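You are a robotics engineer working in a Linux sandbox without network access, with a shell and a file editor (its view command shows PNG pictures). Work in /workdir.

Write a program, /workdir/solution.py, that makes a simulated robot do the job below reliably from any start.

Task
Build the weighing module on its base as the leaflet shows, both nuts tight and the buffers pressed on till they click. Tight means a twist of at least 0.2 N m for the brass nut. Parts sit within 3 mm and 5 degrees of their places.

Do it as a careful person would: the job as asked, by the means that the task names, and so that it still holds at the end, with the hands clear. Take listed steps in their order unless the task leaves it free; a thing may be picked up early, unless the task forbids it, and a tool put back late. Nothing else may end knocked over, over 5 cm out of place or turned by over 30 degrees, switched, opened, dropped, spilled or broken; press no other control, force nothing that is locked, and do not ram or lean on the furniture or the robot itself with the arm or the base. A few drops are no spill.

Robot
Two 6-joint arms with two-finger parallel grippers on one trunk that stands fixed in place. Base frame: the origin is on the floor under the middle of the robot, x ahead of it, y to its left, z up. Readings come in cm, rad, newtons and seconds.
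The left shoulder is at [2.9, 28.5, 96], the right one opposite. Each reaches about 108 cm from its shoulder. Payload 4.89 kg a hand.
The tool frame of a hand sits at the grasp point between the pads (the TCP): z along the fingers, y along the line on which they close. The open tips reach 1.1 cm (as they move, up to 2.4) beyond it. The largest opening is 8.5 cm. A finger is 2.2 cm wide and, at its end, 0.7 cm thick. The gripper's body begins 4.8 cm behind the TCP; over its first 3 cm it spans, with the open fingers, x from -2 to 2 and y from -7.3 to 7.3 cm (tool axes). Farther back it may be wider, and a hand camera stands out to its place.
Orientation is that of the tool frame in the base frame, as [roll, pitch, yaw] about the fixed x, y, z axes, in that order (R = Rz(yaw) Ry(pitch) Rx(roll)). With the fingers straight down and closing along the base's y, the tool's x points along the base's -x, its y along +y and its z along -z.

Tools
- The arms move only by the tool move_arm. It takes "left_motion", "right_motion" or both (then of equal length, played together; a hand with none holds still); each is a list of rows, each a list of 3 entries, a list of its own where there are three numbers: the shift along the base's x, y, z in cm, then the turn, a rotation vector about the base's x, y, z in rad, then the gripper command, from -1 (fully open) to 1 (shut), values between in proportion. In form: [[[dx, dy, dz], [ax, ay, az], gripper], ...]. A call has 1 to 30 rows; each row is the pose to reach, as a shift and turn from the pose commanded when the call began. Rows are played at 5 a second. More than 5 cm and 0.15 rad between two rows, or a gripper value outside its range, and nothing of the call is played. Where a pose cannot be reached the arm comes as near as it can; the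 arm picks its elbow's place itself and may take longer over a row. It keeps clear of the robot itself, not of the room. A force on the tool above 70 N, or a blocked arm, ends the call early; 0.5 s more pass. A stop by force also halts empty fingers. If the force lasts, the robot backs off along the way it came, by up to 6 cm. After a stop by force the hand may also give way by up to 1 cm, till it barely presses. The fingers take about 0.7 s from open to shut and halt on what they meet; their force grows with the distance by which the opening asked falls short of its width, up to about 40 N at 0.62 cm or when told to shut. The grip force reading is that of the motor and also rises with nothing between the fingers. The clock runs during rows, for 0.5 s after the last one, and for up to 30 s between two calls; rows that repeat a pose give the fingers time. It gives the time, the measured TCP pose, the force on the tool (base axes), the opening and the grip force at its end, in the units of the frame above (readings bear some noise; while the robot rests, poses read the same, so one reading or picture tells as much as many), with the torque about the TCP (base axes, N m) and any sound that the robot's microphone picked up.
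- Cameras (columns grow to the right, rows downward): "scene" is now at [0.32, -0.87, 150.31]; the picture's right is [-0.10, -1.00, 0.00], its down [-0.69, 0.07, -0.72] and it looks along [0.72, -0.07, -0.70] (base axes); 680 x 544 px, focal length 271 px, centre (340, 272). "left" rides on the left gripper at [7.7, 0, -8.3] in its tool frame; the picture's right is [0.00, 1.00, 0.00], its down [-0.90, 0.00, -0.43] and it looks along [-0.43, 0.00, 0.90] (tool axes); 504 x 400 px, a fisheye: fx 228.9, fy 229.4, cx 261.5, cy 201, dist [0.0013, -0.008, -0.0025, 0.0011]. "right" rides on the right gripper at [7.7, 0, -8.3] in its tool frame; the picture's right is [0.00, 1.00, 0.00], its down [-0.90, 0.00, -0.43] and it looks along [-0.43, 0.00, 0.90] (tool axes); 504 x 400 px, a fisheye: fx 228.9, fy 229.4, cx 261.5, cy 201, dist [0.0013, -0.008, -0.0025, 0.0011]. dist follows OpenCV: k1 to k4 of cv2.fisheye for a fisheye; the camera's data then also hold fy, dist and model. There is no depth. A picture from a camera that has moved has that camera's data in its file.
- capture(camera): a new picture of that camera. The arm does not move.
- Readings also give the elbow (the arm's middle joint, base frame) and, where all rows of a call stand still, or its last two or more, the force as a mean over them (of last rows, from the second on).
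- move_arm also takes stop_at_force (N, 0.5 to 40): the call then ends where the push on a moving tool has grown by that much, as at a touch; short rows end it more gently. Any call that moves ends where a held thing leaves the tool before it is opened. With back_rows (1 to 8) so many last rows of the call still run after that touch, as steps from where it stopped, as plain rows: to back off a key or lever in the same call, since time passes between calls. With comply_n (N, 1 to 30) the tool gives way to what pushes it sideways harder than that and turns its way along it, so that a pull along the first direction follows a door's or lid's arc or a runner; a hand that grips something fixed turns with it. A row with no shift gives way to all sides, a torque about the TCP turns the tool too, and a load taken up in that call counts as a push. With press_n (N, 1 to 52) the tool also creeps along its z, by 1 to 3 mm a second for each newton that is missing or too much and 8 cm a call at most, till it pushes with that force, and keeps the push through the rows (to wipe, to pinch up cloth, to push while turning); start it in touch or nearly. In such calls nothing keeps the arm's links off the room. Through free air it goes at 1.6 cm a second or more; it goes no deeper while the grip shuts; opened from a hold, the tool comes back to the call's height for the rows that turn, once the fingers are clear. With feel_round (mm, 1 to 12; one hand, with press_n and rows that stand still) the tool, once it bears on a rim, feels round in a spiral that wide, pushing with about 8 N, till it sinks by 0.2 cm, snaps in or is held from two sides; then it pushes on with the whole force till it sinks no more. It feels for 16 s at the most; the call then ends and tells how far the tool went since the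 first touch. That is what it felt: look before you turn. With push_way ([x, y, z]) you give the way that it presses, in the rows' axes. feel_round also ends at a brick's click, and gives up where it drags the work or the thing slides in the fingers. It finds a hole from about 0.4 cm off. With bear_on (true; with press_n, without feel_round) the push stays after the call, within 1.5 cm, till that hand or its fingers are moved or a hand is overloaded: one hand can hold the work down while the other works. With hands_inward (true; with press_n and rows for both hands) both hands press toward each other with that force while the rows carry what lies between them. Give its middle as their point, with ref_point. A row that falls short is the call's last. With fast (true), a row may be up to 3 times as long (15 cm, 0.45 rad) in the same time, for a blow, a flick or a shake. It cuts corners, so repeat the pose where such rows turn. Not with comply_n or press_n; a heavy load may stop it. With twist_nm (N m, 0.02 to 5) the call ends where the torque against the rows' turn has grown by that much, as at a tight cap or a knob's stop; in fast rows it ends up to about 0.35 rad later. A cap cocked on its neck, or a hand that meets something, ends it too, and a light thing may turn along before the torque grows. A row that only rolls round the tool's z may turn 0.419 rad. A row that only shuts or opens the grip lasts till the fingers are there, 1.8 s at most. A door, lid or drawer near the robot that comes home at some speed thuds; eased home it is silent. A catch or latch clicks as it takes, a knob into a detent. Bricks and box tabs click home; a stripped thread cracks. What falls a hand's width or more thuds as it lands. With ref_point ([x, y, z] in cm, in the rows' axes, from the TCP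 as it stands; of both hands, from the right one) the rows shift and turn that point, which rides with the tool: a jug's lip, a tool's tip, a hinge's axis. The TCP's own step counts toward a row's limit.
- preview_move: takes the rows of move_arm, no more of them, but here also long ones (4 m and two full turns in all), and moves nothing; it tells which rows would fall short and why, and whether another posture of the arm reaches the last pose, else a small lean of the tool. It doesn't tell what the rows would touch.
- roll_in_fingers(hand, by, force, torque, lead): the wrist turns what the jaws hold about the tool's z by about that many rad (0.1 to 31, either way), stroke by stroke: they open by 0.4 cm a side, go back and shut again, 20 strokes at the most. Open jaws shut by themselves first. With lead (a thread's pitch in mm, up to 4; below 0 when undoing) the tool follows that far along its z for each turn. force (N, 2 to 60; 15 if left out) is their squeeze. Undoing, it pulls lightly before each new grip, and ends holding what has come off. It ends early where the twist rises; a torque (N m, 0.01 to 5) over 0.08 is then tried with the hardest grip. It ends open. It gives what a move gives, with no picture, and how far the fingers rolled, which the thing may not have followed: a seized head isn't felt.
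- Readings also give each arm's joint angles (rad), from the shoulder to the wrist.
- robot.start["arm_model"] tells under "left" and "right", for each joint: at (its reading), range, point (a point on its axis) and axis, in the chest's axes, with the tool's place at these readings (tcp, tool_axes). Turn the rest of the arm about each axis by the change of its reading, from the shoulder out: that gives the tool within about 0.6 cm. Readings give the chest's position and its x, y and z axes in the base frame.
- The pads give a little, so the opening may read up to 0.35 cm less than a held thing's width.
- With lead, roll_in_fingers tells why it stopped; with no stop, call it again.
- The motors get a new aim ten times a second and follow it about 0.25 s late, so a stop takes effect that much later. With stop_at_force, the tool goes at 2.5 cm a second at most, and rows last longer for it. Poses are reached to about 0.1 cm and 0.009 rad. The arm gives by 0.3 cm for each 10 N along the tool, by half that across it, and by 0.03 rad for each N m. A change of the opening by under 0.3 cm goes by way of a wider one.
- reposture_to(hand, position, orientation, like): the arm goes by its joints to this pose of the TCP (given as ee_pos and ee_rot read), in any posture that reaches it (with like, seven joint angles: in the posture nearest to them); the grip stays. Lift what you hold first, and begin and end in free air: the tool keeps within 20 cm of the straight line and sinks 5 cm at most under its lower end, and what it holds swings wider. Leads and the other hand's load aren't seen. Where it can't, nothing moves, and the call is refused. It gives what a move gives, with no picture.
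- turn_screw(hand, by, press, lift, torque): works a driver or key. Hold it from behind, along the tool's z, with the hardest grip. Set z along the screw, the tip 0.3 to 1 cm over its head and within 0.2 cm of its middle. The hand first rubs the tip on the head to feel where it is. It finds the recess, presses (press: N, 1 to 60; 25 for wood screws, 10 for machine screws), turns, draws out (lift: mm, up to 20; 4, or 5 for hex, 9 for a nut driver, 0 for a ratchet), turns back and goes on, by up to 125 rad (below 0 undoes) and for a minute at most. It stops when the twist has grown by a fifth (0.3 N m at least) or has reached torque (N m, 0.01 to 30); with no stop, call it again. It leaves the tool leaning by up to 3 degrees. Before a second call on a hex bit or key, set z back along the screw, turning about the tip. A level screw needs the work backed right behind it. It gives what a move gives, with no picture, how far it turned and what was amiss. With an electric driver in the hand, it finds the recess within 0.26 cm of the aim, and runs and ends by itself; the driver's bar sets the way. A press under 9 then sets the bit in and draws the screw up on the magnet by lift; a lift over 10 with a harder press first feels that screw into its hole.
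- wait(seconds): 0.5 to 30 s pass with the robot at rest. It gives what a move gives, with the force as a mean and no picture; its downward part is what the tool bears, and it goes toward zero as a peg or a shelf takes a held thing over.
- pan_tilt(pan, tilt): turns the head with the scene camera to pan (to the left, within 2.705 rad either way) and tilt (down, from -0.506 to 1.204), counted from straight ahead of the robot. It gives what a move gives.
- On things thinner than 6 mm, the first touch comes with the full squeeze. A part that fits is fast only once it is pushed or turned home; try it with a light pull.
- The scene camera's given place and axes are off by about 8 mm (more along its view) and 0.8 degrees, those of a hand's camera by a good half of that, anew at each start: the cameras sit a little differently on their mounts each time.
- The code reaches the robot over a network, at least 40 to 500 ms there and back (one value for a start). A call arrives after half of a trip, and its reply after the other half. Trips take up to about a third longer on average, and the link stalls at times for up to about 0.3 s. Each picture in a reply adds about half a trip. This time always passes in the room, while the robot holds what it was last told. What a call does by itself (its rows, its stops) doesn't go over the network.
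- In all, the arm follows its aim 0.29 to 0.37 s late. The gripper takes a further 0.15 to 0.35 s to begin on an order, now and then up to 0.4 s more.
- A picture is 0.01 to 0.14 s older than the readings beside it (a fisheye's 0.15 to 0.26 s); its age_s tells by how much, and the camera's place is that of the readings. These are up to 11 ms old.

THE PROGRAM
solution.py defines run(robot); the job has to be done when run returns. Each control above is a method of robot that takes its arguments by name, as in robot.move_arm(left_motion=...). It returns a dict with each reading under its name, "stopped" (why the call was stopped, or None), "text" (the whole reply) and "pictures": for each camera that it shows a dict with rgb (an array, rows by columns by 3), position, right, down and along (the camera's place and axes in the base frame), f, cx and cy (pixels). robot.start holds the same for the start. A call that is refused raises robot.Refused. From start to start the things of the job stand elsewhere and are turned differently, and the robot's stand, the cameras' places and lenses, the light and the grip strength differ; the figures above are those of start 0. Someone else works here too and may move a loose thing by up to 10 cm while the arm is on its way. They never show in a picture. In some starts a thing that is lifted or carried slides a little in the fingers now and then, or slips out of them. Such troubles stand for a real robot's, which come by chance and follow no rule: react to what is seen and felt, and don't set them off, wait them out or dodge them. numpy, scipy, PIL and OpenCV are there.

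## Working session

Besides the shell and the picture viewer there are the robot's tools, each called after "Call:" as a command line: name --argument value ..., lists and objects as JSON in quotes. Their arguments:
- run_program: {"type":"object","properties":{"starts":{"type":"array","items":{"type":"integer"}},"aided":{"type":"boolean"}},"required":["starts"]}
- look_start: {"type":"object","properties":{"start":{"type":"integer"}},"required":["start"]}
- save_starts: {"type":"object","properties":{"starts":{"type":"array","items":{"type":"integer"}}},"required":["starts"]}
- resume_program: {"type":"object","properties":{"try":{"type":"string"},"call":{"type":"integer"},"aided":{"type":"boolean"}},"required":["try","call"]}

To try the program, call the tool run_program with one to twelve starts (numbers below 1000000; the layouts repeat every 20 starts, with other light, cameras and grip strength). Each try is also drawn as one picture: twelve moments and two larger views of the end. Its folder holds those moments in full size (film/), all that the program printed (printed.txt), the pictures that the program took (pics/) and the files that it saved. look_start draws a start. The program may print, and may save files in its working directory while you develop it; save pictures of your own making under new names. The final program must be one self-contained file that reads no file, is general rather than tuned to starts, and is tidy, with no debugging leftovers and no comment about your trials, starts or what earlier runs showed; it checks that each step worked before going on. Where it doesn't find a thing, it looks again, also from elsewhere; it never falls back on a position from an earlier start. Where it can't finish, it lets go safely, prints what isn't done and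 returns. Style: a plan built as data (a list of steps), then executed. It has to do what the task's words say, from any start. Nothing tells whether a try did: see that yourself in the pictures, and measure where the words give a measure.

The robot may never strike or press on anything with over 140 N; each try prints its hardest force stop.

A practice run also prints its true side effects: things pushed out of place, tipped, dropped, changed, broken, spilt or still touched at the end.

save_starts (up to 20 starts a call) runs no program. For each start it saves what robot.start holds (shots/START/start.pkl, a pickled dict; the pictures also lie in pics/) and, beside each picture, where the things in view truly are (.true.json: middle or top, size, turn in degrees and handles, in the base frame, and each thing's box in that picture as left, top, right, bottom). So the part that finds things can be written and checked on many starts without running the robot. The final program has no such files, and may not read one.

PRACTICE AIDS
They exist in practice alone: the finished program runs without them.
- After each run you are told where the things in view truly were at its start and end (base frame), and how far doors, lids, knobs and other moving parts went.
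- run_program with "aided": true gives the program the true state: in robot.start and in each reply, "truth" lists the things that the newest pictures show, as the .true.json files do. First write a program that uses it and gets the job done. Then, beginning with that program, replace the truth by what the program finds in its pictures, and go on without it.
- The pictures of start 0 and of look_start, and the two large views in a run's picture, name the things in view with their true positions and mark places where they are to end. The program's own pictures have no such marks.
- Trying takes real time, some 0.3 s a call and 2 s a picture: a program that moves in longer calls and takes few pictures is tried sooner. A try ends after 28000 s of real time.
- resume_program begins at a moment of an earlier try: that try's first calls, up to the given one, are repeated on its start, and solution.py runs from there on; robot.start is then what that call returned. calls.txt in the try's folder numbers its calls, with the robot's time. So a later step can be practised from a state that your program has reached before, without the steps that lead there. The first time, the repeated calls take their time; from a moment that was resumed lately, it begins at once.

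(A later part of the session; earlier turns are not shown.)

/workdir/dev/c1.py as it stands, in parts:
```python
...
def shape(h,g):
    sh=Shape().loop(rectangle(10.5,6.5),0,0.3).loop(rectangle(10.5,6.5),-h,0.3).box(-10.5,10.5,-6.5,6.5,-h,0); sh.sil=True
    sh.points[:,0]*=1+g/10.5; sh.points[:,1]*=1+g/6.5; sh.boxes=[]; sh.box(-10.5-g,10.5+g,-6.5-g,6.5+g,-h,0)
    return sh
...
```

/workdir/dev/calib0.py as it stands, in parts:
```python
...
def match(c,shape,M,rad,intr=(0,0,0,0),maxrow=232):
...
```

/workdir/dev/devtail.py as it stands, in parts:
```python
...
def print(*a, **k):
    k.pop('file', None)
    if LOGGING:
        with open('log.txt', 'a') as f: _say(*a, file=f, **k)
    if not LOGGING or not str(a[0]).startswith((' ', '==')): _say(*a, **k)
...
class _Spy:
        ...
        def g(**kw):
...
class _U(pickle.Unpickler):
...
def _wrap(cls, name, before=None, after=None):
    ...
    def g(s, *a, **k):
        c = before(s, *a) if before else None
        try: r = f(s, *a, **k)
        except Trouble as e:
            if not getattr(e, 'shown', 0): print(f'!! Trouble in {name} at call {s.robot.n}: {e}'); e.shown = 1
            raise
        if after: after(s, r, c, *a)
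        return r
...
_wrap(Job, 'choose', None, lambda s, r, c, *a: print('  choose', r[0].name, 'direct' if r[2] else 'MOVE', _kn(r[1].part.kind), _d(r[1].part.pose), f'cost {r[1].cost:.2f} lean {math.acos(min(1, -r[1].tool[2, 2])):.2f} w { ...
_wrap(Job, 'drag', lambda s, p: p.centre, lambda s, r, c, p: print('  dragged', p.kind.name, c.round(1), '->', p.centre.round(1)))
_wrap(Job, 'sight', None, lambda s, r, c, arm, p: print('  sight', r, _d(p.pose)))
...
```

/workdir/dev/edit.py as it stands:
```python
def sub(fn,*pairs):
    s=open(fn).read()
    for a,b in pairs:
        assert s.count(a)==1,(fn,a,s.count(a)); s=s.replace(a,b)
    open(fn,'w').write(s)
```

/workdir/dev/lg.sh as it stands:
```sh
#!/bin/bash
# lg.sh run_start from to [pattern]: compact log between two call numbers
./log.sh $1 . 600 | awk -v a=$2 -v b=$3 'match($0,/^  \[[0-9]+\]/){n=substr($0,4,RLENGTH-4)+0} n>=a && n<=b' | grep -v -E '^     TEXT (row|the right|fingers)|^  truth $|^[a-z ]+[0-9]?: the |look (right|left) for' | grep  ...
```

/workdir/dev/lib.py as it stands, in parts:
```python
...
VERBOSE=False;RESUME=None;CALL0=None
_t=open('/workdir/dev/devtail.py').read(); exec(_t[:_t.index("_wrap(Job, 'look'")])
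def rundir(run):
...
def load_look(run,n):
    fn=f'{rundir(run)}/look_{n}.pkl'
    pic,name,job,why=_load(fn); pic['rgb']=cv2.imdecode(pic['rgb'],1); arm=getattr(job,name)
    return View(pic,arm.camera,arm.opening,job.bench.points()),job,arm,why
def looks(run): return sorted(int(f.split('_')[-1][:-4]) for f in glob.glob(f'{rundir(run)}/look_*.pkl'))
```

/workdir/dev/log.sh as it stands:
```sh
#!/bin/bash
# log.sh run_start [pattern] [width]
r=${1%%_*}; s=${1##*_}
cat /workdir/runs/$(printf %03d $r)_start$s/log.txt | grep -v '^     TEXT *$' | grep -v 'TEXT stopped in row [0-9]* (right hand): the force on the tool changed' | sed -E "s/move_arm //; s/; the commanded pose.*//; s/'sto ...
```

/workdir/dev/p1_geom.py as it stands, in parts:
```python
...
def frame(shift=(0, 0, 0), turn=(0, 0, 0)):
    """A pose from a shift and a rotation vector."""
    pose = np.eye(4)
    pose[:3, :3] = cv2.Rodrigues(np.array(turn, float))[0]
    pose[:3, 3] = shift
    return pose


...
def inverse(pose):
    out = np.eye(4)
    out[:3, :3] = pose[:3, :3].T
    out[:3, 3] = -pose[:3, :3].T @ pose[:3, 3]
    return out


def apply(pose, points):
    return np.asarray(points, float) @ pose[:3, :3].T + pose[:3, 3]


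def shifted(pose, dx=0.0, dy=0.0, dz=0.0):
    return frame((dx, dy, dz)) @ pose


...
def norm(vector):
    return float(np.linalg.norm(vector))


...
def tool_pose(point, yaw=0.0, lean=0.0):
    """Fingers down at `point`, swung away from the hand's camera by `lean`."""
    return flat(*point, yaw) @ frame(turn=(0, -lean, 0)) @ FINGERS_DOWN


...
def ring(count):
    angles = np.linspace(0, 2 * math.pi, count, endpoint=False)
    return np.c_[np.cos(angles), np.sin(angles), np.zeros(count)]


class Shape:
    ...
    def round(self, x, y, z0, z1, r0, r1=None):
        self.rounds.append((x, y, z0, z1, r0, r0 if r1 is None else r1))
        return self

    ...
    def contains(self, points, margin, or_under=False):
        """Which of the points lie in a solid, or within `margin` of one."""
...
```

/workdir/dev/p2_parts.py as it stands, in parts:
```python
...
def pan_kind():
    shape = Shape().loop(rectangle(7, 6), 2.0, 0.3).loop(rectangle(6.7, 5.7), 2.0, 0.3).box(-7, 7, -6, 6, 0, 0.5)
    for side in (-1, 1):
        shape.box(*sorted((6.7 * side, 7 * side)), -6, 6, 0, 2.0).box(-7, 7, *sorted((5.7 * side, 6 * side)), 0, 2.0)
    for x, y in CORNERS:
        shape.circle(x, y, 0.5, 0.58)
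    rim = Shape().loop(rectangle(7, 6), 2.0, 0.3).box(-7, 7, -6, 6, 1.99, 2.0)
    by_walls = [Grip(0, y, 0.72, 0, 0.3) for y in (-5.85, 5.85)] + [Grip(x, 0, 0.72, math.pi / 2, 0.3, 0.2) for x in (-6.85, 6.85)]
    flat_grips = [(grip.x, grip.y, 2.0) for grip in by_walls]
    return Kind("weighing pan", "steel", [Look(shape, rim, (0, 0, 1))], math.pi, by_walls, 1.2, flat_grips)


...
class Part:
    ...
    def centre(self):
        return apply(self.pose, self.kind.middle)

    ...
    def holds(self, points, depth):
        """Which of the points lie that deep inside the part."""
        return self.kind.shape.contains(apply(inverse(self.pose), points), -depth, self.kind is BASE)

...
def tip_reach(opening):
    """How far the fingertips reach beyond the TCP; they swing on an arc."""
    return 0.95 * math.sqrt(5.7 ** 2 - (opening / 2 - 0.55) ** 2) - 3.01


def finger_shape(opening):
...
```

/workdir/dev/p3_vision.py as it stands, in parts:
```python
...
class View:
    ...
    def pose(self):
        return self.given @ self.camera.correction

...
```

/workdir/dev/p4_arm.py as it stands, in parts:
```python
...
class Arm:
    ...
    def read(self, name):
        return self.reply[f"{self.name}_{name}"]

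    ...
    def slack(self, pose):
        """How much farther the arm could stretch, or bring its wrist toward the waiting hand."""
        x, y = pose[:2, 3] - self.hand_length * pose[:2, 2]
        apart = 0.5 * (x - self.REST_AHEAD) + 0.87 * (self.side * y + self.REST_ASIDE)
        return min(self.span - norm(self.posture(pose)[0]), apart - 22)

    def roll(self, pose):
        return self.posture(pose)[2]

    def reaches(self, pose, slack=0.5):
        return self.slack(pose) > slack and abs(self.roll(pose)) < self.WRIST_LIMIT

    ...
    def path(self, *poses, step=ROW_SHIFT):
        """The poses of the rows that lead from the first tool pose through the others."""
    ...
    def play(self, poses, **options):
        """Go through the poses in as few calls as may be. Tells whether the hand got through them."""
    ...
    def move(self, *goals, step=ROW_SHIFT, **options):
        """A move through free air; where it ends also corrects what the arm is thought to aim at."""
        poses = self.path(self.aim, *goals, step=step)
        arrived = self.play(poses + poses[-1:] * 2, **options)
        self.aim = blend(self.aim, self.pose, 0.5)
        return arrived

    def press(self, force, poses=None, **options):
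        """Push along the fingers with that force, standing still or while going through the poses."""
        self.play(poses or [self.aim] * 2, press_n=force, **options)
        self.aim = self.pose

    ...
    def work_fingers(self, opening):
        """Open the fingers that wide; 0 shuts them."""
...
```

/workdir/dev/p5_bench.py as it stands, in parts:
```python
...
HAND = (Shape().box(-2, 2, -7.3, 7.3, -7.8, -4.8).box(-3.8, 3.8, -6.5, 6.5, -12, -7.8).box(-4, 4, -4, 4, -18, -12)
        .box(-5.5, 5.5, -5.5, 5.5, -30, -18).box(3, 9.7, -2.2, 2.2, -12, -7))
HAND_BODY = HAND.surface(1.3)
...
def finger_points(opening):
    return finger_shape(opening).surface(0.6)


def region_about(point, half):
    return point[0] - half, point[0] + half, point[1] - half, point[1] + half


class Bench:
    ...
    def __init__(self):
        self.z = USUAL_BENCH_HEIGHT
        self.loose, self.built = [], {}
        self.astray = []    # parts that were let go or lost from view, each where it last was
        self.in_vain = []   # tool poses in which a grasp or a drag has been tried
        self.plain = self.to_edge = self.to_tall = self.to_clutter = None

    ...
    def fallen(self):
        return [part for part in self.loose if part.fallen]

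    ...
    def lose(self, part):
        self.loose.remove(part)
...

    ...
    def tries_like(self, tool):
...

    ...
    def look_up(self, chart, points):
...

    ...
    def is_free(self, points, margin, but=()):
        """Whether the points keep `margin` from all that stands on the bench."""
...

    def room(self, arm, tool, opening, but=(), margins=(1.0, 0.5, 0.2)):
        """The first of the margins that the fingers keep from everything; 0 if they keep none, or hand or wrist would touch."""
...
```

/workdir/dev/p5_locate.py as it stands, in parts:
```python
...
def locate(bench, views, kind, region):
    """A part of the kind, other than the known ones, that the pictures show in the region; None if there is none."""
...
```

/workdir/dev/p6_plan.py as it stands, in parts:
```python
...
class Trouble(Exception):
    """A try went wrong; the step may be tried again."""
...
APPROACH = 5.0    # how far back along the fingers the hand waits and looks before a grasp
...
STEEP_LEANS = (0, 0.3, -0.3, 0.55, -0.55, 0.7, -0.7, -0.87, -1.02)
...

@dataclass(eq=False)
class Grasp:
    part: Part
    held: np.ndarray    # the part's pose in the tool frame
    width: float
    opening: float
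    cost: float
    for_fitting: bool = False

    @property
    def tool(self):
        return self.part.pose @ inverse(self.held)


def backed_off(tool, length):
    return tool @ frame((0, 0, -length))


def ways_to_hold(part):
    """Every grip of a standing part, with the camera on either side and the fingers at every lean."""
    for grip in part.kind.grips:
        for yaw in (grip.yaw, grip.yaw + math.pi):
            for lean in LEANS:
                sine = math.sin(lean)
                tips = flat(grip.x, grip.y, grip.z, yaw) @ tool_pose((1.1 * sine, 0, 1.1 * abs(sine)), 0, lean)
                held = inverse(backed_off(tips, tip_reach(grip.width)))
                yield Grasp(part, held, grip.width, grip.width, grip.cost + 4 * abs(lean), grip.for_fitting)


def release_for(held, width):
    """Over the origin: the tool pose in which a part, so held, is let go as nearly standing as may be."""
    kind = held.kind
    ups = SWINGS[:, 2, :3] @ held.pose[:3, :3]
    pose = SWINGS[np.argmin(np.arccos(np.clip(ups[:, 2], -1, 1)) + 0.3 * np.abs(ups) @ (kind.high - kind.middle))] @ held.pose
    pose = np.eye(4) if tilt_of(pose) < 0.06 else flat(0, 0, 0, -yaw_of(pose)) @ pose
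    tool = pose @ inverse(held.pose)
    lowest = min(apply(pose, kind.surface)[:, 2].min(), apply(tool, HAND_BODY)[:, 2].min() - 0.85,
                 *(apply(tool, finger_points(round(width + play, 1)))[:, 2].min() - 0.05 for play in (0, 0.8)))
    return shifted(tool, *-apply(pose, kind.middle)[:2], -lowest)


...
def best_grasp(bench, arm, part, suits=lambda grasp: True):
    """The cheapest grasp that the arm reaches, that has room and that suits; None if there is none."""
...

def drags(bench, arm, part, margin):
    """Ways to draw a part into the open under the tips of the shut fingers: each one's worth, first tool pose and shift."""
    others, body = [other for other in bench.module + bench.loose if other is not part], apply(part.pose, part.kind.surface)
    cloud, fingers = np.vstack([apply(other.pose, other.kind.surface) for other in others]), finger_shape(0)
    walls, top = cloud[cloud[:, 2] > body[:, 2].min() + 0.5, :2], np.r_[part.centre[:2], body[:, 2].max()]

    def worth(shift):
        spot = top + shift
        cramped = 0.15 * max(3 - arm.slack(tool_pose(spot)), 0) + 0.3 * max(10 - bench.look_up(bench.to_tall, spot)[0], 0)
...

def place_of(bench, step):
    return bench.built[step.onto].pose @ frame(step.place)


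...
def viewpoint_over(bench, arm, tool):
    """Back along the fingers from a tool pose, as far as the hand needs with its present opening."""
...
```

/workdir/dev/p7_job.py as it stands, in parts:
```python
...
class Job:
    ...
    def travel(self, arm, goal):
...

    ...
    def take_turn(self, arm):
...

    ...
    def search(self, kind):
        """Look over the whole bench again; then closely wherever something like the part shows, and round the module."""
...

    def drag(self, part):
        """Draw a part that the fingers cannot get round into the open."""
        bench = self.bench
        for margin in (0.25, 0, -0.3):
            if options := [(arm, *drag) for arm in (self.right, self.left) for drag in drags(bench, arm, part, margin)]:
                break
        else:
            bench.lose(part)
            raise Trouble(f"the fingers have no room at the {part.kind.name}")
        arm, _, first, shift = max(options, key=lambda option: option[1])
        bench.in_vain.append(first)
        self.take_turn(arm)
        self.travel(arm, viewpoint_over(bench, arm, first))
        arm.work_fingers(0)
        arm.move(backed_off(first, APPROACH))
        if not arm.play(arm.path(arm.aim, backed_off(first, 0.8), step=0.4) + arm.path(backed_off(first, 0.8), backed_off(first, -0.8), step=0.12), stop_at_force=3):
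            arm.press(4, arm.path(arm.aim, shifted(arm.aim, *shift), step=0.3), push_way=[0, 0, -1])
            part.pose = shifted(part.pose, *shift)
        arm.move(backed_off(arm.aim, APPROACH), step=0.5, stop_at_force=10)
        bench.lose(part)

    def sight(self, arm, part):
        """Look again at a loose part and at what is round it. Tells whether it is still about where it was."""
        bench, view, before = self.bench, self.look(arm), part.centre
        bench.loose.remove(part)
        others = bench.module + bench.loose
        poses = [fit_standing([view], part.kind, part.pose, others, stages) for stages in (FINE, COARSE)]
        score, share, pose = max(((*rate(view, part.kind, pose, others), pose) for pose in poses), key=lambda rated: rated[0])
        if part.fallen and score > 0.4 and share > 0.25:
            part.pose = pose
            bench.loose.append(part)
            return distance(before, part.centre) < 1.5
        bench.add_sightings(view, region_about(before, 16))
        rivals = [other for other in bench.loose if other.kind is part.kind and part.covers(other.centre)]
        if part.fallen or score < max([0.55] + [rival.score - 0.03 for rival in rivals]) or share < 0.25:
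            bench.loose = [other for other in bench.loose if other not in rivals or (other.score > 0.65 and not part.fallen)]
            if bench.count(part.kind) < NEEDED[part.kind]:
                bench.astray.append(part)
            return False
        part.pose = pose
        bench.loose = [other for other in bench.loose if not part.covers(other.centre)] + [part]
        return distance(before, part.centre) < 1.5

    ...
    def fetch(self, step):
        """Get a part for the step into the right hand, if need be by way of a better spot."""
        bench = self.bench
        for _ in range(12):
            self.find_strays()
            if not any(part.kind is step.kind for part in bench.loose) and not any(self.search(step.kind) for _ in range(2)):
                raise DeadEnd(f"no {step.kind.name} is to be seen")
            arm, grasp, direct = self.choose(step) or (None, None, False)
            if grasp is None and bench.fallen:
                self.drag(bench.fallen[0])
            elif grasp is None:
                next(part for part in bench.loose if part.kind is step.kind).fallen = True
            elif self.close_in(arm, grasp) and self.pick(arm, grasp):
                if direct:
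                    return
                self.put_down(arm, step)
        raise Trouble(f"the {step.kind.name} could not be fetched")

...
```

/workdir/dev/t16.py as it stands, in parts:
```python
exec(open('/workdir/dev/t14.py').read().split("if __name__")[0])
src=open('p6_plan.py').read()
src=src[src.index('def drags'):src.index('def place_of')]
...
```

View /workdir/v/z.png

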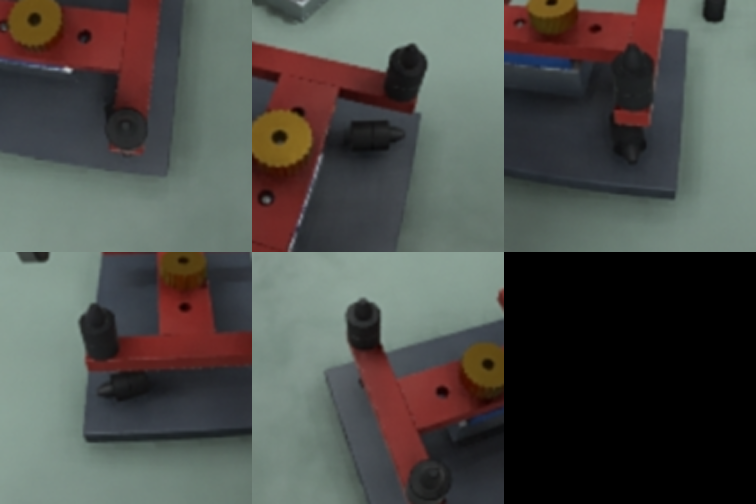

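```bash
cd /workdir/dev && ./lg.sh 21_46 480 900 'FORCED|^==|!!|choose|study|dragged|pick|SEARCH|put down|base moved|hold moved' 190 | sed -E 's/ tilt ([0-9]+)\.[0-9]/ t\1/g; s/weighing pan/pan/g; s/centre \[[^]]*\] //' | awk '/== pan/{on=1} on' | head -70
```

```text
== pan (checkpoint 657)
  study pan [ 91.3 -32.8] True (91.27,-32.91,78.67) yaw 92.7 t173 up [-0.11  0.01 -0.99] s0.79 fallen TRUTH [91.3,-32.7,75.8] yaw -96.0 tilt 6
  choose None
  dragged pan [ 91.3 -32.8  77.7] -> [ 91.3 -32.8  77.7]
  study pan [ 91.3 -32.8] True (91.27,-32.91,78.68) yaw 92.5 t173 up [-0.11  0.01 -0.99] s0.79 fallen TRUTH [91.3,-32.7,75.8] yaw -96.0 tilt 6
  choose None
  dragged pan [ 91.3 -32.8  77.7] -> [ 91.3 -32.8  77.7]
  study pan [ 91.3 -32.8] True (91.27,-32.91,78.66) yaw 88.4 t173 up [-0.11  0.   -0.99] s0.79 fallen TRUTH [91.3,-32.7,75.8] yaw -96.0 tilt 6
  choose None
  dragged pan [ 91.3 -32.8  77.7] -> [ 91.3 -32.8  77.7]
  study pan [ 91.3 -32.8] True (91.27,-32.92,78.69) yaw 89.8 t173 up [-0.11  0.01 -0.99] s0.79 fallen TRUTH [91.3,-32.7,75.8] yaw -96.0 tilt 6
  choose None
  dragged pan [ 91.3 -32.8  77.7] -> [ 91.3 -32.8  77.7]
  study pan [ 91.3 -32.8] True (91.27,-32.93,78.67) yaw -87.4 t173 up [ 0.11 -0.01 -0.99] s0.79 fallen TRUTH [91.3,-32.7,75.8] yaw -96.0 tilt 6
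  choose None
  dragged pan [ 91.3 -32.8  77.7] -> [ 91.3 -32.8  77.7]
  study pan [ 91.3 -32.8] True (91.27,-32.92,78.68) yaw -85.2 t173 up [ 0.11 -0.01 -0.99] s0.79 fallen TRUTH [91.3,-32.7,75.8] yaw -96.0 tilt 6
  choose None
  dragged pan [ 91.3 -32.8  77.7] -> [ 91.3 -32.8  77.7]
  study pan [ 91.3 -32.8] True (91.25,-32.51,74.91) yaw -96.0 t7 up [-0.12 -0.01  0.99] s0.80 fallen TRUTH [91.3,-32.7,75.8] yaw -96.0 tilt 6
  choose right MOVE pan (91.25,-32.51,74.91) yaw -96.0 t7 cost 2.75 lean 0.12 w 0.3 open 2.1
  pick True 0.3
  hold moved [-0.025  0.026  0.353] [0.012 0.019 0.005] agree 0.80 0.58 centre [ 90.42 -36.87  77.26]
  put down; astray []
  choose right direct pan (90.45,-37.06,74.02) yaw -90.2 t0 cost 0.22 lean 0.00 w 0.3 open 2.1
  pick True 0.0
== line_up pan (checkpoint 791)
!! Trouble in travel at call 792: the hand was stopped on its way: row 1: the held thing left the tool
== pan (checkpoint 792)
  study pan [ 90.4 -37.2] True (90.14,-37.10,74.02) yaw 89.5 t0 up [0. 0. 1.] s0.75 stands TRUTH [90.2,-37.2,75.0] yaw -90.0 tilt 0
  choose right direct pan (90.14,-37.10,74.02) yaw 89.5 t0 cost 0.22 lean 0.00 w 0.3 open 2.1
  pick True 0.34
== line_up pan (checkpoint 813)
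  hold moved [-0.098  0.019  0.123] [ 0.008 -0.005  0.008] agree 0.75 0.56 centre [ 85.29 -18.8   86.57]
  hold moved [0.018 0.003 0.067] [ 0.004  0.011 -0.001] agree 0.77 0.56 centre [ 85.28 -19.    85.46]
```

```bash
cd /workdir/dev && cat p5_locate.py; ./lg.sh 21_46 785 793 . 170 | grep -v truth
```

```text
# ----------------------------------------------------------------------------
# Finding a part that lies anyhow, from several pictures
# ----------------------------------------------------------------------------

VOXEL = 0.35


def colour_hull(bench, views, colour, points):
    """For each point, from 0 to 1, how far all pictures allow that something unknown of that colour is there."""
    def tint_at(view, points):
        tint = view.tint(colour)
        u, v = np.rint(view.pixels(points)).astype(int).T
        return tint[np.clip(v, 0, tint.shape[0] - 1), np.clip(u, 0, tint.shape[1] - 1)]

    others = bench.module + bench.loose
    hull, witnesses = np.float32(sum(tint_at(view, points) for view in views) > 0.8), np.zeros(len(points))
    for view in views:
        left, eye = np.flatnonzero(hull), view.pose[:3, 3]
        shown, tint = view.shows(points[left], others), tint_at(view, points[left])
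        unexplained = view.shows(eye + 3 * (points[left] - eye), [other for other in others if other.kind.colour == colour], 0.15)
        behind = eye + (points[left] - eye) * ((bench.z - eye[2]) / np.minimum(points[left, 2:] - eye[2], -1))
        hull[left] *= np.where(shown, ramp(tint, 0.1, 0.6), 1)
        witnesses[left] += shown * unexplained * bench.look_up(bench.plain, behind) * tint
    return hull * ramp(witnesses, 0.3, 1.6)


def patches_of(hull):
    """The cells of each of the hull's separate patches, the largest first."""
    labels, count = ndimage.label(ndimage.binary_dilation(hull > 0.4, iterations=2))
    patches = (np.argwhere((labels == k + 1) & (hull > 0.4)) for k in range(count))
    return sorted((cells for cells in patches if len(cells) >= 20), key=len, reverse=True)


def poses_in_hull(hull, corner, cells, look, count=1500):
    """Poses that put the look's outline snugly inside the hull, the best first; found by climbing from random starts in these cells."""
    dice, centre = np.random.default_rng(0), np.mean(look.outline.bounds(), 0)
    spokes = look.outline.points[::max(1, len(look.outline.points) // 60)] - centre
    lengths = np.linalg.norm(spokes, axis=1, keepdims=True)
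    inner, outer = 0.97 * spokes - 0.25 * spokes / lengths, spokes + 0.8 * spokes / lengths
    field = np.pad(ndimage.gaussian_filter(hull, 0.6) + 0.5 * ndimage.gaussian_filter(hull, 3), 1)

    def fill(points, matrices, places):
        taken = np.rint((points @ matrices.transpose(0, 2, 1) + places[:, None] - corner) / VOXEL).astype(int) + 1
        return field[tuple(np.clip(taken, 0, np.array(field.shape) - 1).transpose(2, 0, 1))].mean(1)

    def snugness(turns, places):
        matrices = turns.as_matrix()
        turned_away = np.maximum(0.65 * norm(look.up) - matrices[:, 2] @ look.up, 0)
        return fill(inner, matrices, places) - 0.6 * fill(outer, matrices, places) - 2 * turned_away

    turns, places = Rotation.from_quat(dice.normal(size=(count, 4))), corner + VOXEL * dice.choice(cells, count)
    scores = snugness(turns, places)
    for size in np.geomspace(0.6, 0.04, 60):
        new_turns = Rotation.from_rotvec(size * dice.normal(size=(count, 3))) * turns
        new_places = places + 0.25 * size * np.abs(inner).max() * dice.normal(size=(count, 3))
        new_scores = snugness(new_turns, new_places)
        better = (new_scores > scores)[:, None]
        turns = Rotation.from_quat(np.where(better, new_turns.as_quat(), turns.as_quat()))
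        places, scores = np.where(better, new_places, places), np.maximum(new_scores, scores)
    order = np.argsort(0.4 * fill(outer, turns.as_matrix(), places) - scores)
    return [frame(places[k], turns[k].as_rotvec()) @ frame(-centre) for k in order[:count // 2] if scores[k] > 0.15]


def plainest(kind, pose):
    """Of the poses that the part's form cannot tell apart, the one that is turned the least."""
    if kind is SPACER and pose[2, 2] < 0:
        return about(pose @ frame(kind.middle), frame(turn=(math.pi, 0, 0)), pose)
    if kind.period == 0:
        return flat(*pose[:3, 3], math.atan2(pose[1, 2], pose[0, 2])) @ frame(turn=(0, tilt_of(pose), 0))
    return pose


def unlike(kind, poses, count):
    """The first so many of the poses that differ from each other, and only a few at any one place."""
    def apart(a, b):
        turned = abs(a[:3, 0] @ b[:3, 0]) if kind.period == math.pi else a[:3, 0] @ b[:3, 0] if kind.period else 1
        return norm(apply(a, kind.middle) - apply(b, kind.middle)), min(turned, a[:3, 2] @ b[:3, 2])

    kept = []
    for pose in (plainest(kind, pose) for pose in poses):
        gaps = [apart(pose, other) for other in kept]
        if not any(shift < 1.2 and cosine > 0.9 for shift, cosine in gaps) and sum(shift < 2.5 for shift, _ in gaps) < max(count / 3, 3):
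            kept.append(pose)
        if len(kept) == count:
            break
    return kept


def locate(bench, views, kind, region):
    """A part of the kind, other than the known ones, that the pictures show in the region; None if there is none."""
    level, others = bench.z, bench.module + bench.loose
    corner = np.array([region[0], region[2], level + 0.1])
    size = np.ceil(np.array([region[1] - region[0], region[3] - region[2], 10 + kind.radius]) / VOXEL).astype(int)
    hull = colour_hull(bench, views, kind.colour, corner + VOXEL * np.indices(size).reshape(3, -1).T).reshape(size)

    def judged(pose, fallen):
        scores, shares = np.transpose([rate(view, kind, pose, others) for view in views])
        points = apply(pose, kind.surface)
        sunk = points[:, 2].min() < level - 0.4 or any(other.holds(points, 0.3).any() for other in bench.module)
        afloat = sum(points[:, 2].min() > level + gap and not any(other.is_near(points, gap).any() for other in others) for gap in (0.3, 1.5))
        return Part(kind, plainest(kind, pose), scores @ shares / max(shares.sum(), 1.3) - 0.3 * sunk - 0.17 * afloat, fallen)

    def settled(pose):
        pivot, stages = frame(apply(pose, kind.middle)), (WIDE if kind is PAN else ()) + COARSE + FINE[2:]
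        return judged(fit(views, kind, lambda x: about(pivot, frame(x[:3], x[3:]), pose), (1, 1, 1, 0.4, 0.4, 0.4), stages, others), True)

    def best(parts, count):
        return sorted(parts, key=lambda part: -part.score)[:count]

    found = best((settled(pose) for cells in patches_of(hull)[:4] for look in kind.looks
                  for pose in unlike(kind, poses_in_hull(hull, corner, cells, look), 20 // len(kind.looks))), 3)
    if not found:
        return None
    flipped = [about(part.pose @ frame((0, 0, kind.waist)), frame(turn=math.pi * axis), part.pose) for part in found for axis in np.eye(3)]
    part, = best(found + [settled(pose) for pose in flipped], 1)
    standing = judged(fit_standing(views, kind, flat(*part.centre[:2], level, yaw_of(part.pose)), others), False)
    upright = tilt_of(part.pose) < 0.13 and abs(part.pose[2, 3] - level) < 0.35
    return standing if upright or standing.score > part.score - 0.03 else part


  [785] t2905 r [84.58,-37.07,82.2] r[-3.138,-0.002,1.567] F=[0.06,-0.12,0.13] M=[-0.01,0.01,-0.02] w=2.07  
  sight True (90.41,-37.09,74.02) yaw -90.3 tilt 0.0
  [787] t2907 r [84.56,-37.04,82.08] r[-3.138,-0.002,1.567] F=[-0.05,-0.1,-0.03] M=[0.01,0.0,0.01] w=2.07  
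  [788] t2911 r {saf: 8} [84.48,-37.01,77.1] r[3.137,0.0,1.567] F=[0.08,0.3,0.07] M=[-0.02,-0.01,0.0] w=2.07  
  sight True (90.43,-37.12,74.02) yaw -90.2 tilt 0.0
  [790] t2914 r [84.46,-37.0,77.11] r[3.138,0.0,1.569] F=[-0.4,0.12,0.13] M=[-0.05,0.01,0.02] w=0.29  
  [791] t2916 r {saf: 12} [84.45,-37.05,79.16] r[3.136,0.0,1.567] F=[0.04,0.08,-0.43] M=[-0.03,-0.01,-0.01] w=0.0  
  pick True 0.0
== line_up pan (checkpoint 791)
  [792] t2917 r [84.51,-37.07,79.07] r[3.138,0.0,1.567] F=[0.3,-0.9,-1.4] M=[0.03,0.05,0.02] w=0.0 row 1: the held thing left the tool
!! Trouble in travel at call 792: the hand was stopped on its way: row 1: the held thing left the tool
== pan (checkpoint 792)
  [793] t2919 r [84.5,-37.07,85.13] r[3.138,0.0,1.567] F=[-0.25,0.03,0.15] M=[0.0,0.0,0.01] w=0.0  
```

```bash
cd /workdir/dev && ./lg.sh 21_47 60 900 'FORCED|^==|!!|choose|study|dragged|pick|SEARCH|put down|base moved' 170 | sed -E 's/ tilt ([0-9]+)\.[0-9]/ t\1/g; s/weighing pan/pan/g; s/centre \[[^]]*\] //; s/TRUTH.*//' | awk '/FORCED DROP pan buffer/{on=1} /== buffer 4/{on=0} on' | head -50; ./log.sh 21_47 . 200 | grep -n -B12 'did not go onto' | grep -v -E 'TEXT|look|truth' | sed -E 's/ g=[0-9.]+//; s/, /,/g' | cut -c1-200 | head -12
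```

```text
  FORCED DROP pan buffer (79.73,-16.76,87.26) yaw 9.7 t5 in base [ 5.8 -5.5 13.3]
!! Trouble in line_up at call 352: forced drop
== buffer 3 (checkpoint 352)
  study pan buffer [ 79.6 -16.8] True (80.49,-16.96,76.37) yaw -5.8 t92 up [-1.    0.   -0.05] s0.76 fallen 
  choose None
  dragged pan buffer [ 82.  -17.1  76.3] -> [ 76.6 -14.   76.3]
  study pan buffer [ 76.6 -14. ] True (80.52,-16.87,76.34) yaw -3.8 t90 up [-1.    0.   -0.01] s0.74 fallen 
  choose None
  dragged pan buffer [ 82.1 -17.   76.3] -> [ 81.4 -15.8  76.3]
  study pan buffer [ 81.4 -15.8] True (80.49,-16.43,76.31) yaw 3.9 t90 up [-1.    0.   -0.01] s0.74 fallen 
  choose None
  dragged pan buffer [ 82.  -16.3  76.3] -> [ 75.4 -12.5  76.3]
  study pan buffer [ 75.4 -12.5] True (80.28,-15.48,76.43) yaw 15.3 t92 up [-1.    0.   -0.04] s0.77 fallen 
  choose None
  dragged pan buffer [ 81.8 -15.1  76.4] -> [ 75.5 -15.1  76.4]
  study pan buffer [ 75.5 -15.1] True (80.38,-15.79,76.37) yaw 20.1 t90 up [-1.    0.   -0.02] s0.79 fallen 
  choose None
  dragged pan buffer [ 81.8 -15.3  76.3] -> [ 75.5 -15.3  76.3]
  study pan buffer [ 75.5 -15.3] True (80.29,-15.42,76.34) yaw 28.1 t89 up [-1.    0.    0.01] s0.80 fallen 
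  choose None
  dragged pan buffer [ 81.7 -14.7  76.3] -> [ 76.1 -14.7  76.3]
  study pan buffer [ 76.1 -14.7] True (79.88,-15.22,76.33) yaw 41.9 t90 up [-1.    0.   -0.01] s0.80 fallen 
  choose None
  dragged pan buffer [ 81.  -14.2  76.3] -> [ 76.8 -14.2  76.3]
  study pan buffer [ 76.8 -14.2] True (74.42,-15.23,74.95) yaw 117.3 t90 up [-1.    0.   -0.01] s0.79 fallen 
  choose left MOVE pan buffer (74.42,-15.23,74.95) yaw 117.3 t90 cost 3.24 lean 0.55 w 1.78 open 3.6
  pick True 1.75
  put down; astray []
  choose right direct pan buffer (73.12,-11.92,73.99) yaw -90.0 t0 cost 0.01 lean 0.00 w 1.78 open 3.6
  pick True 1.78
== line_up buffer 3 (checkpoint 519)
128-  hold moved [-0.006  0.002 -0.004] [ 0.     0.    -0.001] agree 0.75 0.17 centre [85.13 -9.14 82.75]
129-  [78] t=207.5 r n=3  p=[85.25,-4.79,82.42] r=[-3.138,0.004,1.564] F=[0.26,-0.14,-2.12] M=[0.1,0.0,-0.02] w=3.02  
130-  [79] t=211.2 r n=23 {saf: 6} p=[85.19,-4.75,80.7] r=[-3.136,0.005,1.564] F=[-1.8,-3.1,0.8] M=[0.04,0.05,0.01] w=3.02 row 14: FORCE
131-  lower gap 1.81
132-  [80] t=219.5 r n=2 {'press_n': 10,'feel_round': 3} p=[85.11,-4.8,80.49] r=[3.124,-0.005,1.545] F=[0.19,-1.23,5.53] M=[-0.07,-0.04,-0.04] w=3.02 row 2: SANK
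134-  [81] t=225.2 r n=2 {'press_n': 10,'feel_round': 3} p=[85.14,-4.79,80.49] r=[3.131,0.0,1.53] F=[-1.37,-0.24,5.71] M=[-0.01,0.04,0.02] w=3.02 row 2: SANK
136-  [82] t=231.1 r n=2 {'press_n': 10,'feel_round': 3} p=[85.21,-4.76,80.53] r=[3.136,0.01,1.511] F=[-1.55,-1.08,5.7] M=[-0.02,-0.02,-0.05] w=3.02 row 2: SANK
138-  [83] t=233.4 r n=7  p=[85.24,-4.65,82.8] r=[3.138,0.007,1.513] F=[-0.04,-0.05,-2.17] M=[0.11,0.02,0.0] w=3.02  
139:!! Trouble in slip at call 83: the load cell did not go onto its pins
140:load cell: the load cell did not go onto its pins
```

```bash
cd /workdir/dev && cat > t42.py <<'E'
import glob,re
tot=0
for d in sorted(glob.glob('/workdir/runs/0[12][0-9]_start*')):
    try: L=open(d+'/log.txt').read().split('\n')
    except: continue
    if int(d.split('/')[-1][:3])<17: continue
    last=None; kind=''; calls=[]
    for l in L:
        m=re.match(r'  \[(\d+)\] t=([\d.]+) move_arm (\w) n=(\d+) (\{.*?\})? ?p=\[([^\]]*)\].* w=([\d.]+)',l)
        if m: calls.append((int(m[1]),float(m[2]),[float(x) for x in m[6].split(',')],float(m[7]),l))
        if l.startswith('  choose'): kind=' '.join(l.split()[2:5])
        if l.startswith('  pick True'): last=len(calls)-2; tot+=1
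        if m and 'left the tool' in l and last is not None:
            c0=calls[last]; c=calls[-1]
            print(d[-11:],kind[:22].ljust(22),'call +%d'%(len(calls)-1-last),'dt %.1f'%(c[1]-c0[1]),'dist %.1f'%sum((a-b)**2 for a,b in zip(c[2],c0[2]))**.5,'at',c[2],re.search(r'row \d+',l)[0],'of',m[4]); last=None
print(tot,'picks')
E
python t42.py
```

```text
/017_start7 direct spacer block    call +2 dt 6.7 dist 30.1 at [84.87, -5.22, 84.12] row 21 of 22
/017_start7 direct spacer block    call +2 dt 6.1 dist 14.3 at [85.23, -4.95, 83.84] row 17 of 17
/017_start7 direct pan buffer      call +2 dt 4.5 dist 16.6 at [83.35, -7.95, 86.41] row 10 of 12
/018_start2 direct spacer block    call +2 dt 6.7 dist 21.4 at [85.25, -4.69, 84.47] row 19 of 19
019_start16 direct pan carrier     call +2 dt 4.5 dist 8.4 at [81.51, 3.68, 83.79] row 7 of 21
019_start17 direct brass nut       call +17 dt 51.4 dist 55.2 at [75.99, -42.06, 78.84] row 6 of 6
019_start20 direct spacer block    call +2 dt 6.9 dist 14.0 at [84.49, -4.39, 84.24] row 23 of 25
020_start32 direct load cell       call +2 dt 4.6 dist 12.2 at [87.51, -4.43, 84.34] row 9 of 11
020_start33 direct spacer block    call +2 dt 6.1 dist 14.7 at [85.04, -21.63, 85.35] row 16 of 22
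020_start35 direct spacer block    call +2 dt 8.0 dist 29.7 at [85.23, -4.96, 84.01] row 25 of 25
020_start37 direct pan carrier     call +2 dt 2.8 dist 1.8 at [80.54, 7.98, 78.35] row 1 of 21
020_start38 MOVE brass nut         call +2 dt 7.9 dist 15.9 at [92.88, -28.77, 78.9] row 21 of 21
020_start38 direct spacer block    call +2 dt 7.6 dist 21.1 at [85.27, -13.15, 86.12] row 20 of 20
020_start38 MOVE pan carrier       call +18 dt 59.7 dist 31.9 at [94.08, 17.62, 78.66] row 6 of 6
020_start38 direct weighing pan    call +2 dt 5.3 dist 12.9 at [88.28, -39.55, 87.13] row 9 of 19
021_start39 MOVE pan carrier       call +2 dt 5.4 dist 11.8 at [80.62, 7.95, 79.14] row 8 of 8
021_start39 direct pan carrier     call +13 dt 36.5 dist 10.7 at [73.05, 3.02, 78.52] row 6 of 6
021_start40 direct pan buffer      call +2 dt 4.0 dist 9.4 at [82.17, -1.09, 85.26] row 7 of 14
021_start46 direct spacer block    call +2 dt 5.1 dist 11.0 at [78.92, -5.29, 82.83] row 11 of 18
021_start46 direct load cell       call +2 dt 3.2 dist 1.9 at [74.5, -20.17, 78.66] row 1 of 22
021_start46 direct weighing pan    call +2 dt 3.3 dist 2.0 at [84.51, -37.07, 79.07] row 1 of 25
021_start49 direct pan buffer      call +2 dt 4.6 dist 16.6 at [83.99, -30.11, 81.84] row 9 of 13
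021_start52 direct spacer block    call +2 dt 5.6 dist 9.3 at [82.59, -7.41, 82.8] row 15 of 25
021_start52 direct spacer block    call +2 dt 5.7 dist 13.7 at [88.11, 0.9, 84.52] row 12 of 17
021_start52 direct spacer block    call +2 dt 4.1 dist 8.6 at [87.52, 2.26, 84.17] row 8 of 14
021_start52 direct spacer block    call +2 dt 4.1 dist 9.2 at [81.14, -12.24, 85.02] row 7 of 17
683 picks
```

```bash
cd /workdir/dev && cat t35.py; sed -n 110,209p p1_geom.py
```

```text
exec(open("lib.py").read())
for run,ns in (('20_35',(360,362,364,366,368)),('20_36',(324,326,328,330,332)),('20_37',(303,305,307,309,311)),('20_30',(521,523,525,527,529)),('20_33',(289,291,293,295,297)),('20_31',(245,247,249,251,253))):
    ns=[n for n in looks(run) if n>=ns[0]-2][:5]
    L=[load_look(run,n) for n in ns]; job=L[-1][1]; b=job.bench; kind=b.astray[0].kind
    part=locate(b,[l[0] for l in L],kind,region_about(b.astray[0].centre,18)); b.loose.append(part); b.astray=[]; out=''
    for it in range(4):
        G=[(a.name,g) for a in (job.right,job.left) if (g:=best_grasp(b,a,part))]
        if G: out+=' '.join(f'G {n} cost {g.cost:.1f} lean {math.acos(min(1,-g.tool[2,2])):.2f}' for n,g in G); break
        for m in (.25,0,-.3):
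            S=[(*d,a.name) for a in (job.right,job.left) for d in drags(b,a,part,m)]
            if S: break
        if not S: out+='X'; break
        w,first,sh,n=max(S,key=lambda o:o[0]); out+=f'drag {n} m{m} {sh.round(1)} lean {math.acos(min(1,-first[2,2])):.2f}; '; part.pose=shifted(part.pose,*sh)
    print(run,kind.name,part.centre.round(1),'s%.2f'%part.score,'in base',apply(inverse(b.built['base'].pose),part.centre).round(1),out)
        length = norm(b - a)
        along = np.linspace(0.15, length - 0.15, max(2, int(length / step))) / length
        return self._add(a + along[:, None] * (b - a), np.tile((b - a) / length, (len(along), 1)))

    def face(self, corners, step=STEP):
        for a, b in zip(corners, corners[1:] + corners[:1]):
            self.line(a, b, step)
        return self

    def loop(self, corners, z, step=STEP):
        return self.face([(*corner, z) for corner in corners], step)

    def prism(self, corners, z0, z1, step=STEP):
        for corner in corners:
            self.line((*corner, z0), (*corner, z1), step)
        return self.loop(corners, z0, step).loop(corners, z1, step)

    def circle(self, x, y, z, r):
        outward = ring(max(20, int(50 * r)))
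        return self._add((x, y, z) + r * outward, np.cross((0, 0, 1), outward))

    def box(self, x0, x1, y0, y1, z0, z1):
        self.boxes.append((np.array([x0, y0, z0], float), np.array([x1, y1, z1], float)))
        return self

    def round(self, x, y, z0, z1, r0, r1=None):
        self.rounds.append((x, y, z0, z1, r0, r0 if r1 is None else r1))
        return self

    def edges(self, eye):
        """Points and tangents of the fixed edges and of the outlines seen from `eye`."""
        points, tangents = [self.points], [self.tangents]
        for x, y, z0, z1, r0, r1 in self.rounds:
            away = math.hypot(eye[0] - x, eye[1] - y)
            cosine = (r0 + (r1 - r0) * (eye[2] - z0) / (z1 - z0)) / max(away, 1e-6)
            if abs(cosine) > 0.7 or z1 - z0 < 0.4:
                continue
            along = np.linspace(0.1, 0.9, 10)[:, None]
            for side in (-1, 1):
                a = math.atan2(eye[1] - y, eye[0] - x) + side * math.acos(cosine)
                foot = np.array([x + r0 * math.cos(a), y + r0 * math.sin(a), z0])
                top = np.array([x + r1 * math.cos(a), y + r1 * math.sin(a), z1])
                points.append(foot + along * (top - foot))
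                tangents.append(np.tile((top - foot) / norm(top - foot), (len(along), 1)))
        return np.vstack(points), np.vstack(tangents)

    def hides(self, eye, points, grow=-0.02):
        """Which of the points lie behind a solid, seen from `eye`."""
        way = points - eye
        way[np.abs(way) < 1e-9] = 1e-9
        hidden = np.zeros(len(points), bool)
        for low, high in self.boxes:
            a, b = (low - grow - eye) / way, (high + grow - eye) / way
            enter, leave = np.minimum(a, b).max(1), np.maximum(a, b).min(1)
            hidden |= (enter < leave) & (enter < 1) & (leave > 0)
        for x, y, z0, z1, r0, r1 in self.rounds:
            off = eye[:2] - (x, y)
            square = (way[:, :2] ** 2).sum(1)
            middle = -(way[:, :2] @ off) / square
            spread = middle ** 2 - (off @ off - (min(r0, r1) + grow) ** 2) / square
            half = np.sqrt(np.maximum(spread, 0))
            a, b = (z0 - grow - eye[2]) / way[:, 2], (z1 + grow - eye[2]) / way[:, 2]
            enter = np.maximum(middle - half, np.minimum(a, b))
            leave = np.minimum(middle + half, np.maximum(a, b))
            hidden |= (enter < leave) & (enter < 1) & (leave > 0)
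        return hidden

    def contains(self, points, margin, or_under=False):
        """Which of the points lie in a solid, or within `margin` of one."""
        inside, floor = np.zeros(len(points), bool), margin + (99 if or_under else 0)
        for low, high in self.boxes:
            inside |= (points < high + margin).all(1) & (points > low - (margin, margin, floor)).all(1)
        for x, y, z0, z1, r0, r1 in self.rounds:
            near = np.hypot(points[:, 0] - x, points[:, 1] - y) < max(r0, r1) + margin
            inside |= near & (points[:, 2] < z1 + margin) & (points[:, 2] > z0 - floor)
        return inside

    def surface(self, step):
        """Points along the edges of the boxes and round the round solids."""
        clouds = []
        for low, high in self.boxes:
            spans = [np.linspace(a, b, max(2, math.ceil((b - a) / step) + 1)) for a, b in zip(low, high)]
            cloud = np.stack(np.meshgrid(*spans, indexing="ij"), -1).reshape(-1, 3)
            clouds.append(cloud[((cloud == low) | (cloud == high)).sum(1) >= 2])
        for x, y, z0, z1, r0, r1 in self.rounds:
            for share in np.linspace(0, 1, math.ceil((z1 - z0) / step) + 1):
                clouds.append((x, y, z0 + share * (z1 - z0)) + (r0 + share * (r1 - r0)) * ring(16 if r0 > 0.5 else 6))
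        return np.vstack(clouds)

    def bounds(self):
        corners = [corner for box in self.boxes for corner in box]
        for x, y, z0, z1, r0, r1 in self.rounds:
            corners += [(x - max(r0, r1), y - max(r0, r1), z0), (x + max(r0, r1), y + max(r0, r1), z1)]
        return np.min(corners, 0), np.max(corners, 0)


def rectangle(half_x, half_y):
    return [(-half_x, -half_y), (half_x, -half_y), (half_x, half_y), (-half_x, half_y)]
```

```bash
cd /workdir/dev && python - <<'E'
import re
s=open('p6_plan.py').read()
a=s.index('def drags(bench'); b=s.index('def place_of(')
s=s[:a]+'''@dataclass(eq=False)
class Sweep:
    """A way to move a part with the tips of the shut fingers: they bear on its top, or else push it from behind."""
    arm: Arm
    first: np.ndarray
    shift: np.ndarray
    on_top: bool
    worth: float


def sweeps(bench, arm, part, margin):
    """The ways to bring a part out into the open in which the fingers keep `margin` from everything else."""
    others, body = [other for other in bench.module + bench.loose if other is not part], apply(part.pose, part.kind.surface)
    cloud, fingers = np.vstack([apply(other.pose, other.kind.surface) for other in others]), finger_shape(0)
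    top, foot = np.r_[part.centre[:2], body[:, 2].max()], np.r_[part.centre[:2], body[:, 2].min() + 0.4]
    walls = cloud[cloud[:, 2] > foot[2] + 0.1, :2]

    def worth(shift):
        spot = top + shift
        cramped = 0.15 * max(3 - arm.slack(tool_pose(spot)), 0) + 0.3 * max(10 - bench.look_up(bench.to_tall, spot)[0], 0)
        return min(np.linalg.norm(walls - spot[:2], axis=1).min(), part.kind.radius + 3.8) - cramped - 0.08 * norm(shift)

    def slides(shift):
        return bench.look_up(bench.to_edge, top + shift)[0] > 6 and not any(
            other.kind.shape.contains(apply(inverse(other.pose), body + shift + (0, 0, 0.3)), -0.15).any() for other in others)

    def passes(tool):
        points = apply(inverse(tool), cloud)
        return (not fingers.contains(points, margin).any() and not HAND.contains(points, 2 * margin).any()
                and arm.reaches(tool) and bench.is_free(apply(tool, HAND_BODY), 0.6, others + [part]))

    def starts(tips):
        """Where the tips may begin, the lanes that they may then take, and how far off the top's middle they are."""
        for aside in [np.zeros(3), *(0.7 * part.kind.high[1] * ways[::2])]:
            yield shifted(tips, *(top + aside)), lanes, aside
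        for lane in lanes:
            first = shifted(tips, *foot)
            while any(part.holds(apply(backed_off(first, back), finger_points(0)), -0.25).any() for back in (0, 1.5)):
                first = shifted(first, *(-0.4 * lane[0]))
            yield first, [lane], None

    ways = ring(12) @ others[0].pose[:3, :3].T
    lanes = [list(itertools.takewhile(slides, np.arange(0.7, 8, 0.7)[:, None] * way)) for way in ways]
    lanes = [lane for lane in lanes if lane and max(map(worth, lane)) > worth(0) + 0.3]
    for (x, y, _), lean in itertools.product(ways, STEEP_LEANS):
        tips = tool_pose((0, 0, 0), math.atan2(y, x), lean) @ frame((-1.1 * np.sign(lean), 0, -tip_reach(0)))
        for first, open_lanes, aside in starts(tips) if arm.reaches(shifted(tips, *top)) else ():
            on_top = aside is not None
            if (not all(passes(backed_off(first, back)) for back in np.arange(-0.3 * on_top, APPROACH))
                    or not bench.room(arm, backed_off(first, APPROACH), 0)):
                continue
            for lane in open_lanes:
                shift = max(itertools.takewhile(lambda shift: passes(shifted(first, *shift)), lane), key=worth, default=0)
                if worth(shift) > worth(0) + 0.3:
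                    awkward = 0.4 * abs(lean) + 0.05 * abs(arm.roll(first)) + bench.tries_like(first)
                    awkward += 0.5 + aside @ shift / norm(shift) + 0.6 * norm(aside) if on_top else 0
                    yield Sweep(arm, first, shift, on_top, worth(shift) - awkward)


'''+s[b:]
open('p6_plan.py','w').write(s)
s=open('p7_job.py').read()
a=s.index('    def drag(self'); b=s.index('    def sight(')
s=s[:a]+'''    def sweep_out(self, part):
        """Bring a part that the fingers cannot get round out into the open."""
        bench = self.bench
        for margin in (0.25, 0, -0.3):
            if options := [sweep for arm in (self.right, self.left) for sweep in sweeps(bench, arm, part, margin)]:
                break
        else:
            bench.lose(part)
            raise Trouble(f"the fingers have no room at the {part.kind.name}")
        sweep = max(options, key=lambda sweep: sweep.worth)
        arm, first, near = sweep.arm, sweep.first, backed_off(sweep.first, 0.8)
        bench.in_vain.append(first)
        self.take_turn(arm)
        self.travel(arm, viewpoint_over(bench, arm, first))
        arm.work_fingers(0)
        arm.move(backed_off(first, APPROACH))
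        rows = arm.path(arm.aim, near, step=0.4) + arm.path(near, backed_off(first, -0.8 * sweep.on_top), step=0.12)
        touched = not arm.play(rows, stop_at_force=3)
        if (inverse(first) @ arm.pose)[2, 3] > -0.9 and touched >= sweep.on_top:
            start = arm.aim
            if sweep.on_top:
                arm.press(4, arm.path(start, shifted(start, *sweep.shift), step=0.3), push_way=[0, 0, -1])
            else:
                arm.move(shifted(start, *sweep.shift), step=0.2, stop_at_force=6)
            part.pose = shifted(part.pose, *(arm.aim - start)[:2, 3])
        arm.move(backed_off(arm.aim, APPROACH), step=0.5, stop_at_force=10)
        bench.lose(part)

'''+s[b:]
s=s.replace('self.drag(bench.fallen[0])','self.sweep_out(bench.fallen[0])')
open('p7_job.py','w').write(s)
from edit import sub
sub('p5_bench.py',('a grasp or a drag has','a grasp or a sweep has'))
sub('devtail.py',("_wrap(Job, 'drag',","_wrap(Job, 'sweep_out',"))
E
cat > t35.py <<'E'
exec(open("lib.py").read())
for run,n0 in (('21_45',378),('21_47',354),('20_35',358),('20_36',322),('20_37',301),('20_30',519),('20_33',287),('20_31',243)):
    ns=[n for n in looks(run) if n>=n0][:5]
    L=[load_look(run,n) for n in ns]; job=L[-1][1]; b=job.bench; kind=b.astray[0].kind
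    part=locate(b,[l[0] for l in L],kind,region_about(b.astray[0].centre,18)); b.loose.append(part); b.astray=[]; out=''; c0=part.centre
    for it in range(4):
        G=[(a.name,g) for a in (job.right,job.left) if (g:=best_grasp(b,a,part))]
        if G: out+=' '.join(f'G {n} cost {g.cost:.1f} lean {math.acos(min(1,-g.tool[2,2])):.2f}' for n,g in G); break
        t=time.time()
        for m in (.25,0,-.3):
            S=[d for a in (job.right,job.left) for d in sweeps(b,a,part,m)]
            if S: break
        if not S: out+='X'; break
        s=max(S,key=lambda o:o.worth); out+=f'{"drag" if s.on_top else "PUSH"} {s.arm.name} m{m} {s.shift.round(1)} lean {math.acos(min(1,-s.first[2,2])):.2f} n{len(S)} {time.time()-t:.0f}s; '; part.pose=shifted(part.pose,*s.shift)
    print(run,kind.name,'in base',apply(inverse(b.built['base'].pose),c0).round(1),out)
E
python t35.py
```

```text
21_45 pan buffer in base [ 7.7 -4.1  2.4] PUSH right m0.25 [0.  1.4 0. ] lean 1.02 n6 2s; drag right m0.25 [-6.3  0.   0. ] lean 0.70 n45 2s; G right cost 3.0 lean 0.55 G left cost 3.1 lean 0.55
21_47 pan buffer in base [ 6.1 -3.2  2.3] drag right m0.25 [-5.5  3.2  0. ] lean 0.70 n16 2s; G right cost 5.0 lean 0.00 G left cost 5.0 lean 0.00
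20_35 pan buffer in base [ 5.5 -4.5  2.4] G right cost 7.8 lean 0.31 G left cost 7.9 lean 0.31
20_36 pan buffer in base [2.2 3.5 2.3] drag right m0.25 [ 1.8 -1.1  0. ] lean 0.30 n4 1s; drag right m0.25 [ 2.8 -0.   0. ] lean 0.00 n102 1s; G right cost 6.5 lean 0.00
20_37 pan buffer in base [6.1 1.3 8.2] G right cost 2.9 lean 0.02 G left cost 3.7 lean 0.55
20_30 weighing pan in base [ 5.8 -1.3 10.5] G right cost 2.9 lean 0.05 G left cost 3.2 lean 0.30
20_33 brass nut in base [3.3 5.7 2.3] X
20_31 pan carrier in base [-4.7 -0.1  7.3] G right cost 2.7 lean 0.01 G left cost 4.0 lean 0.55
```

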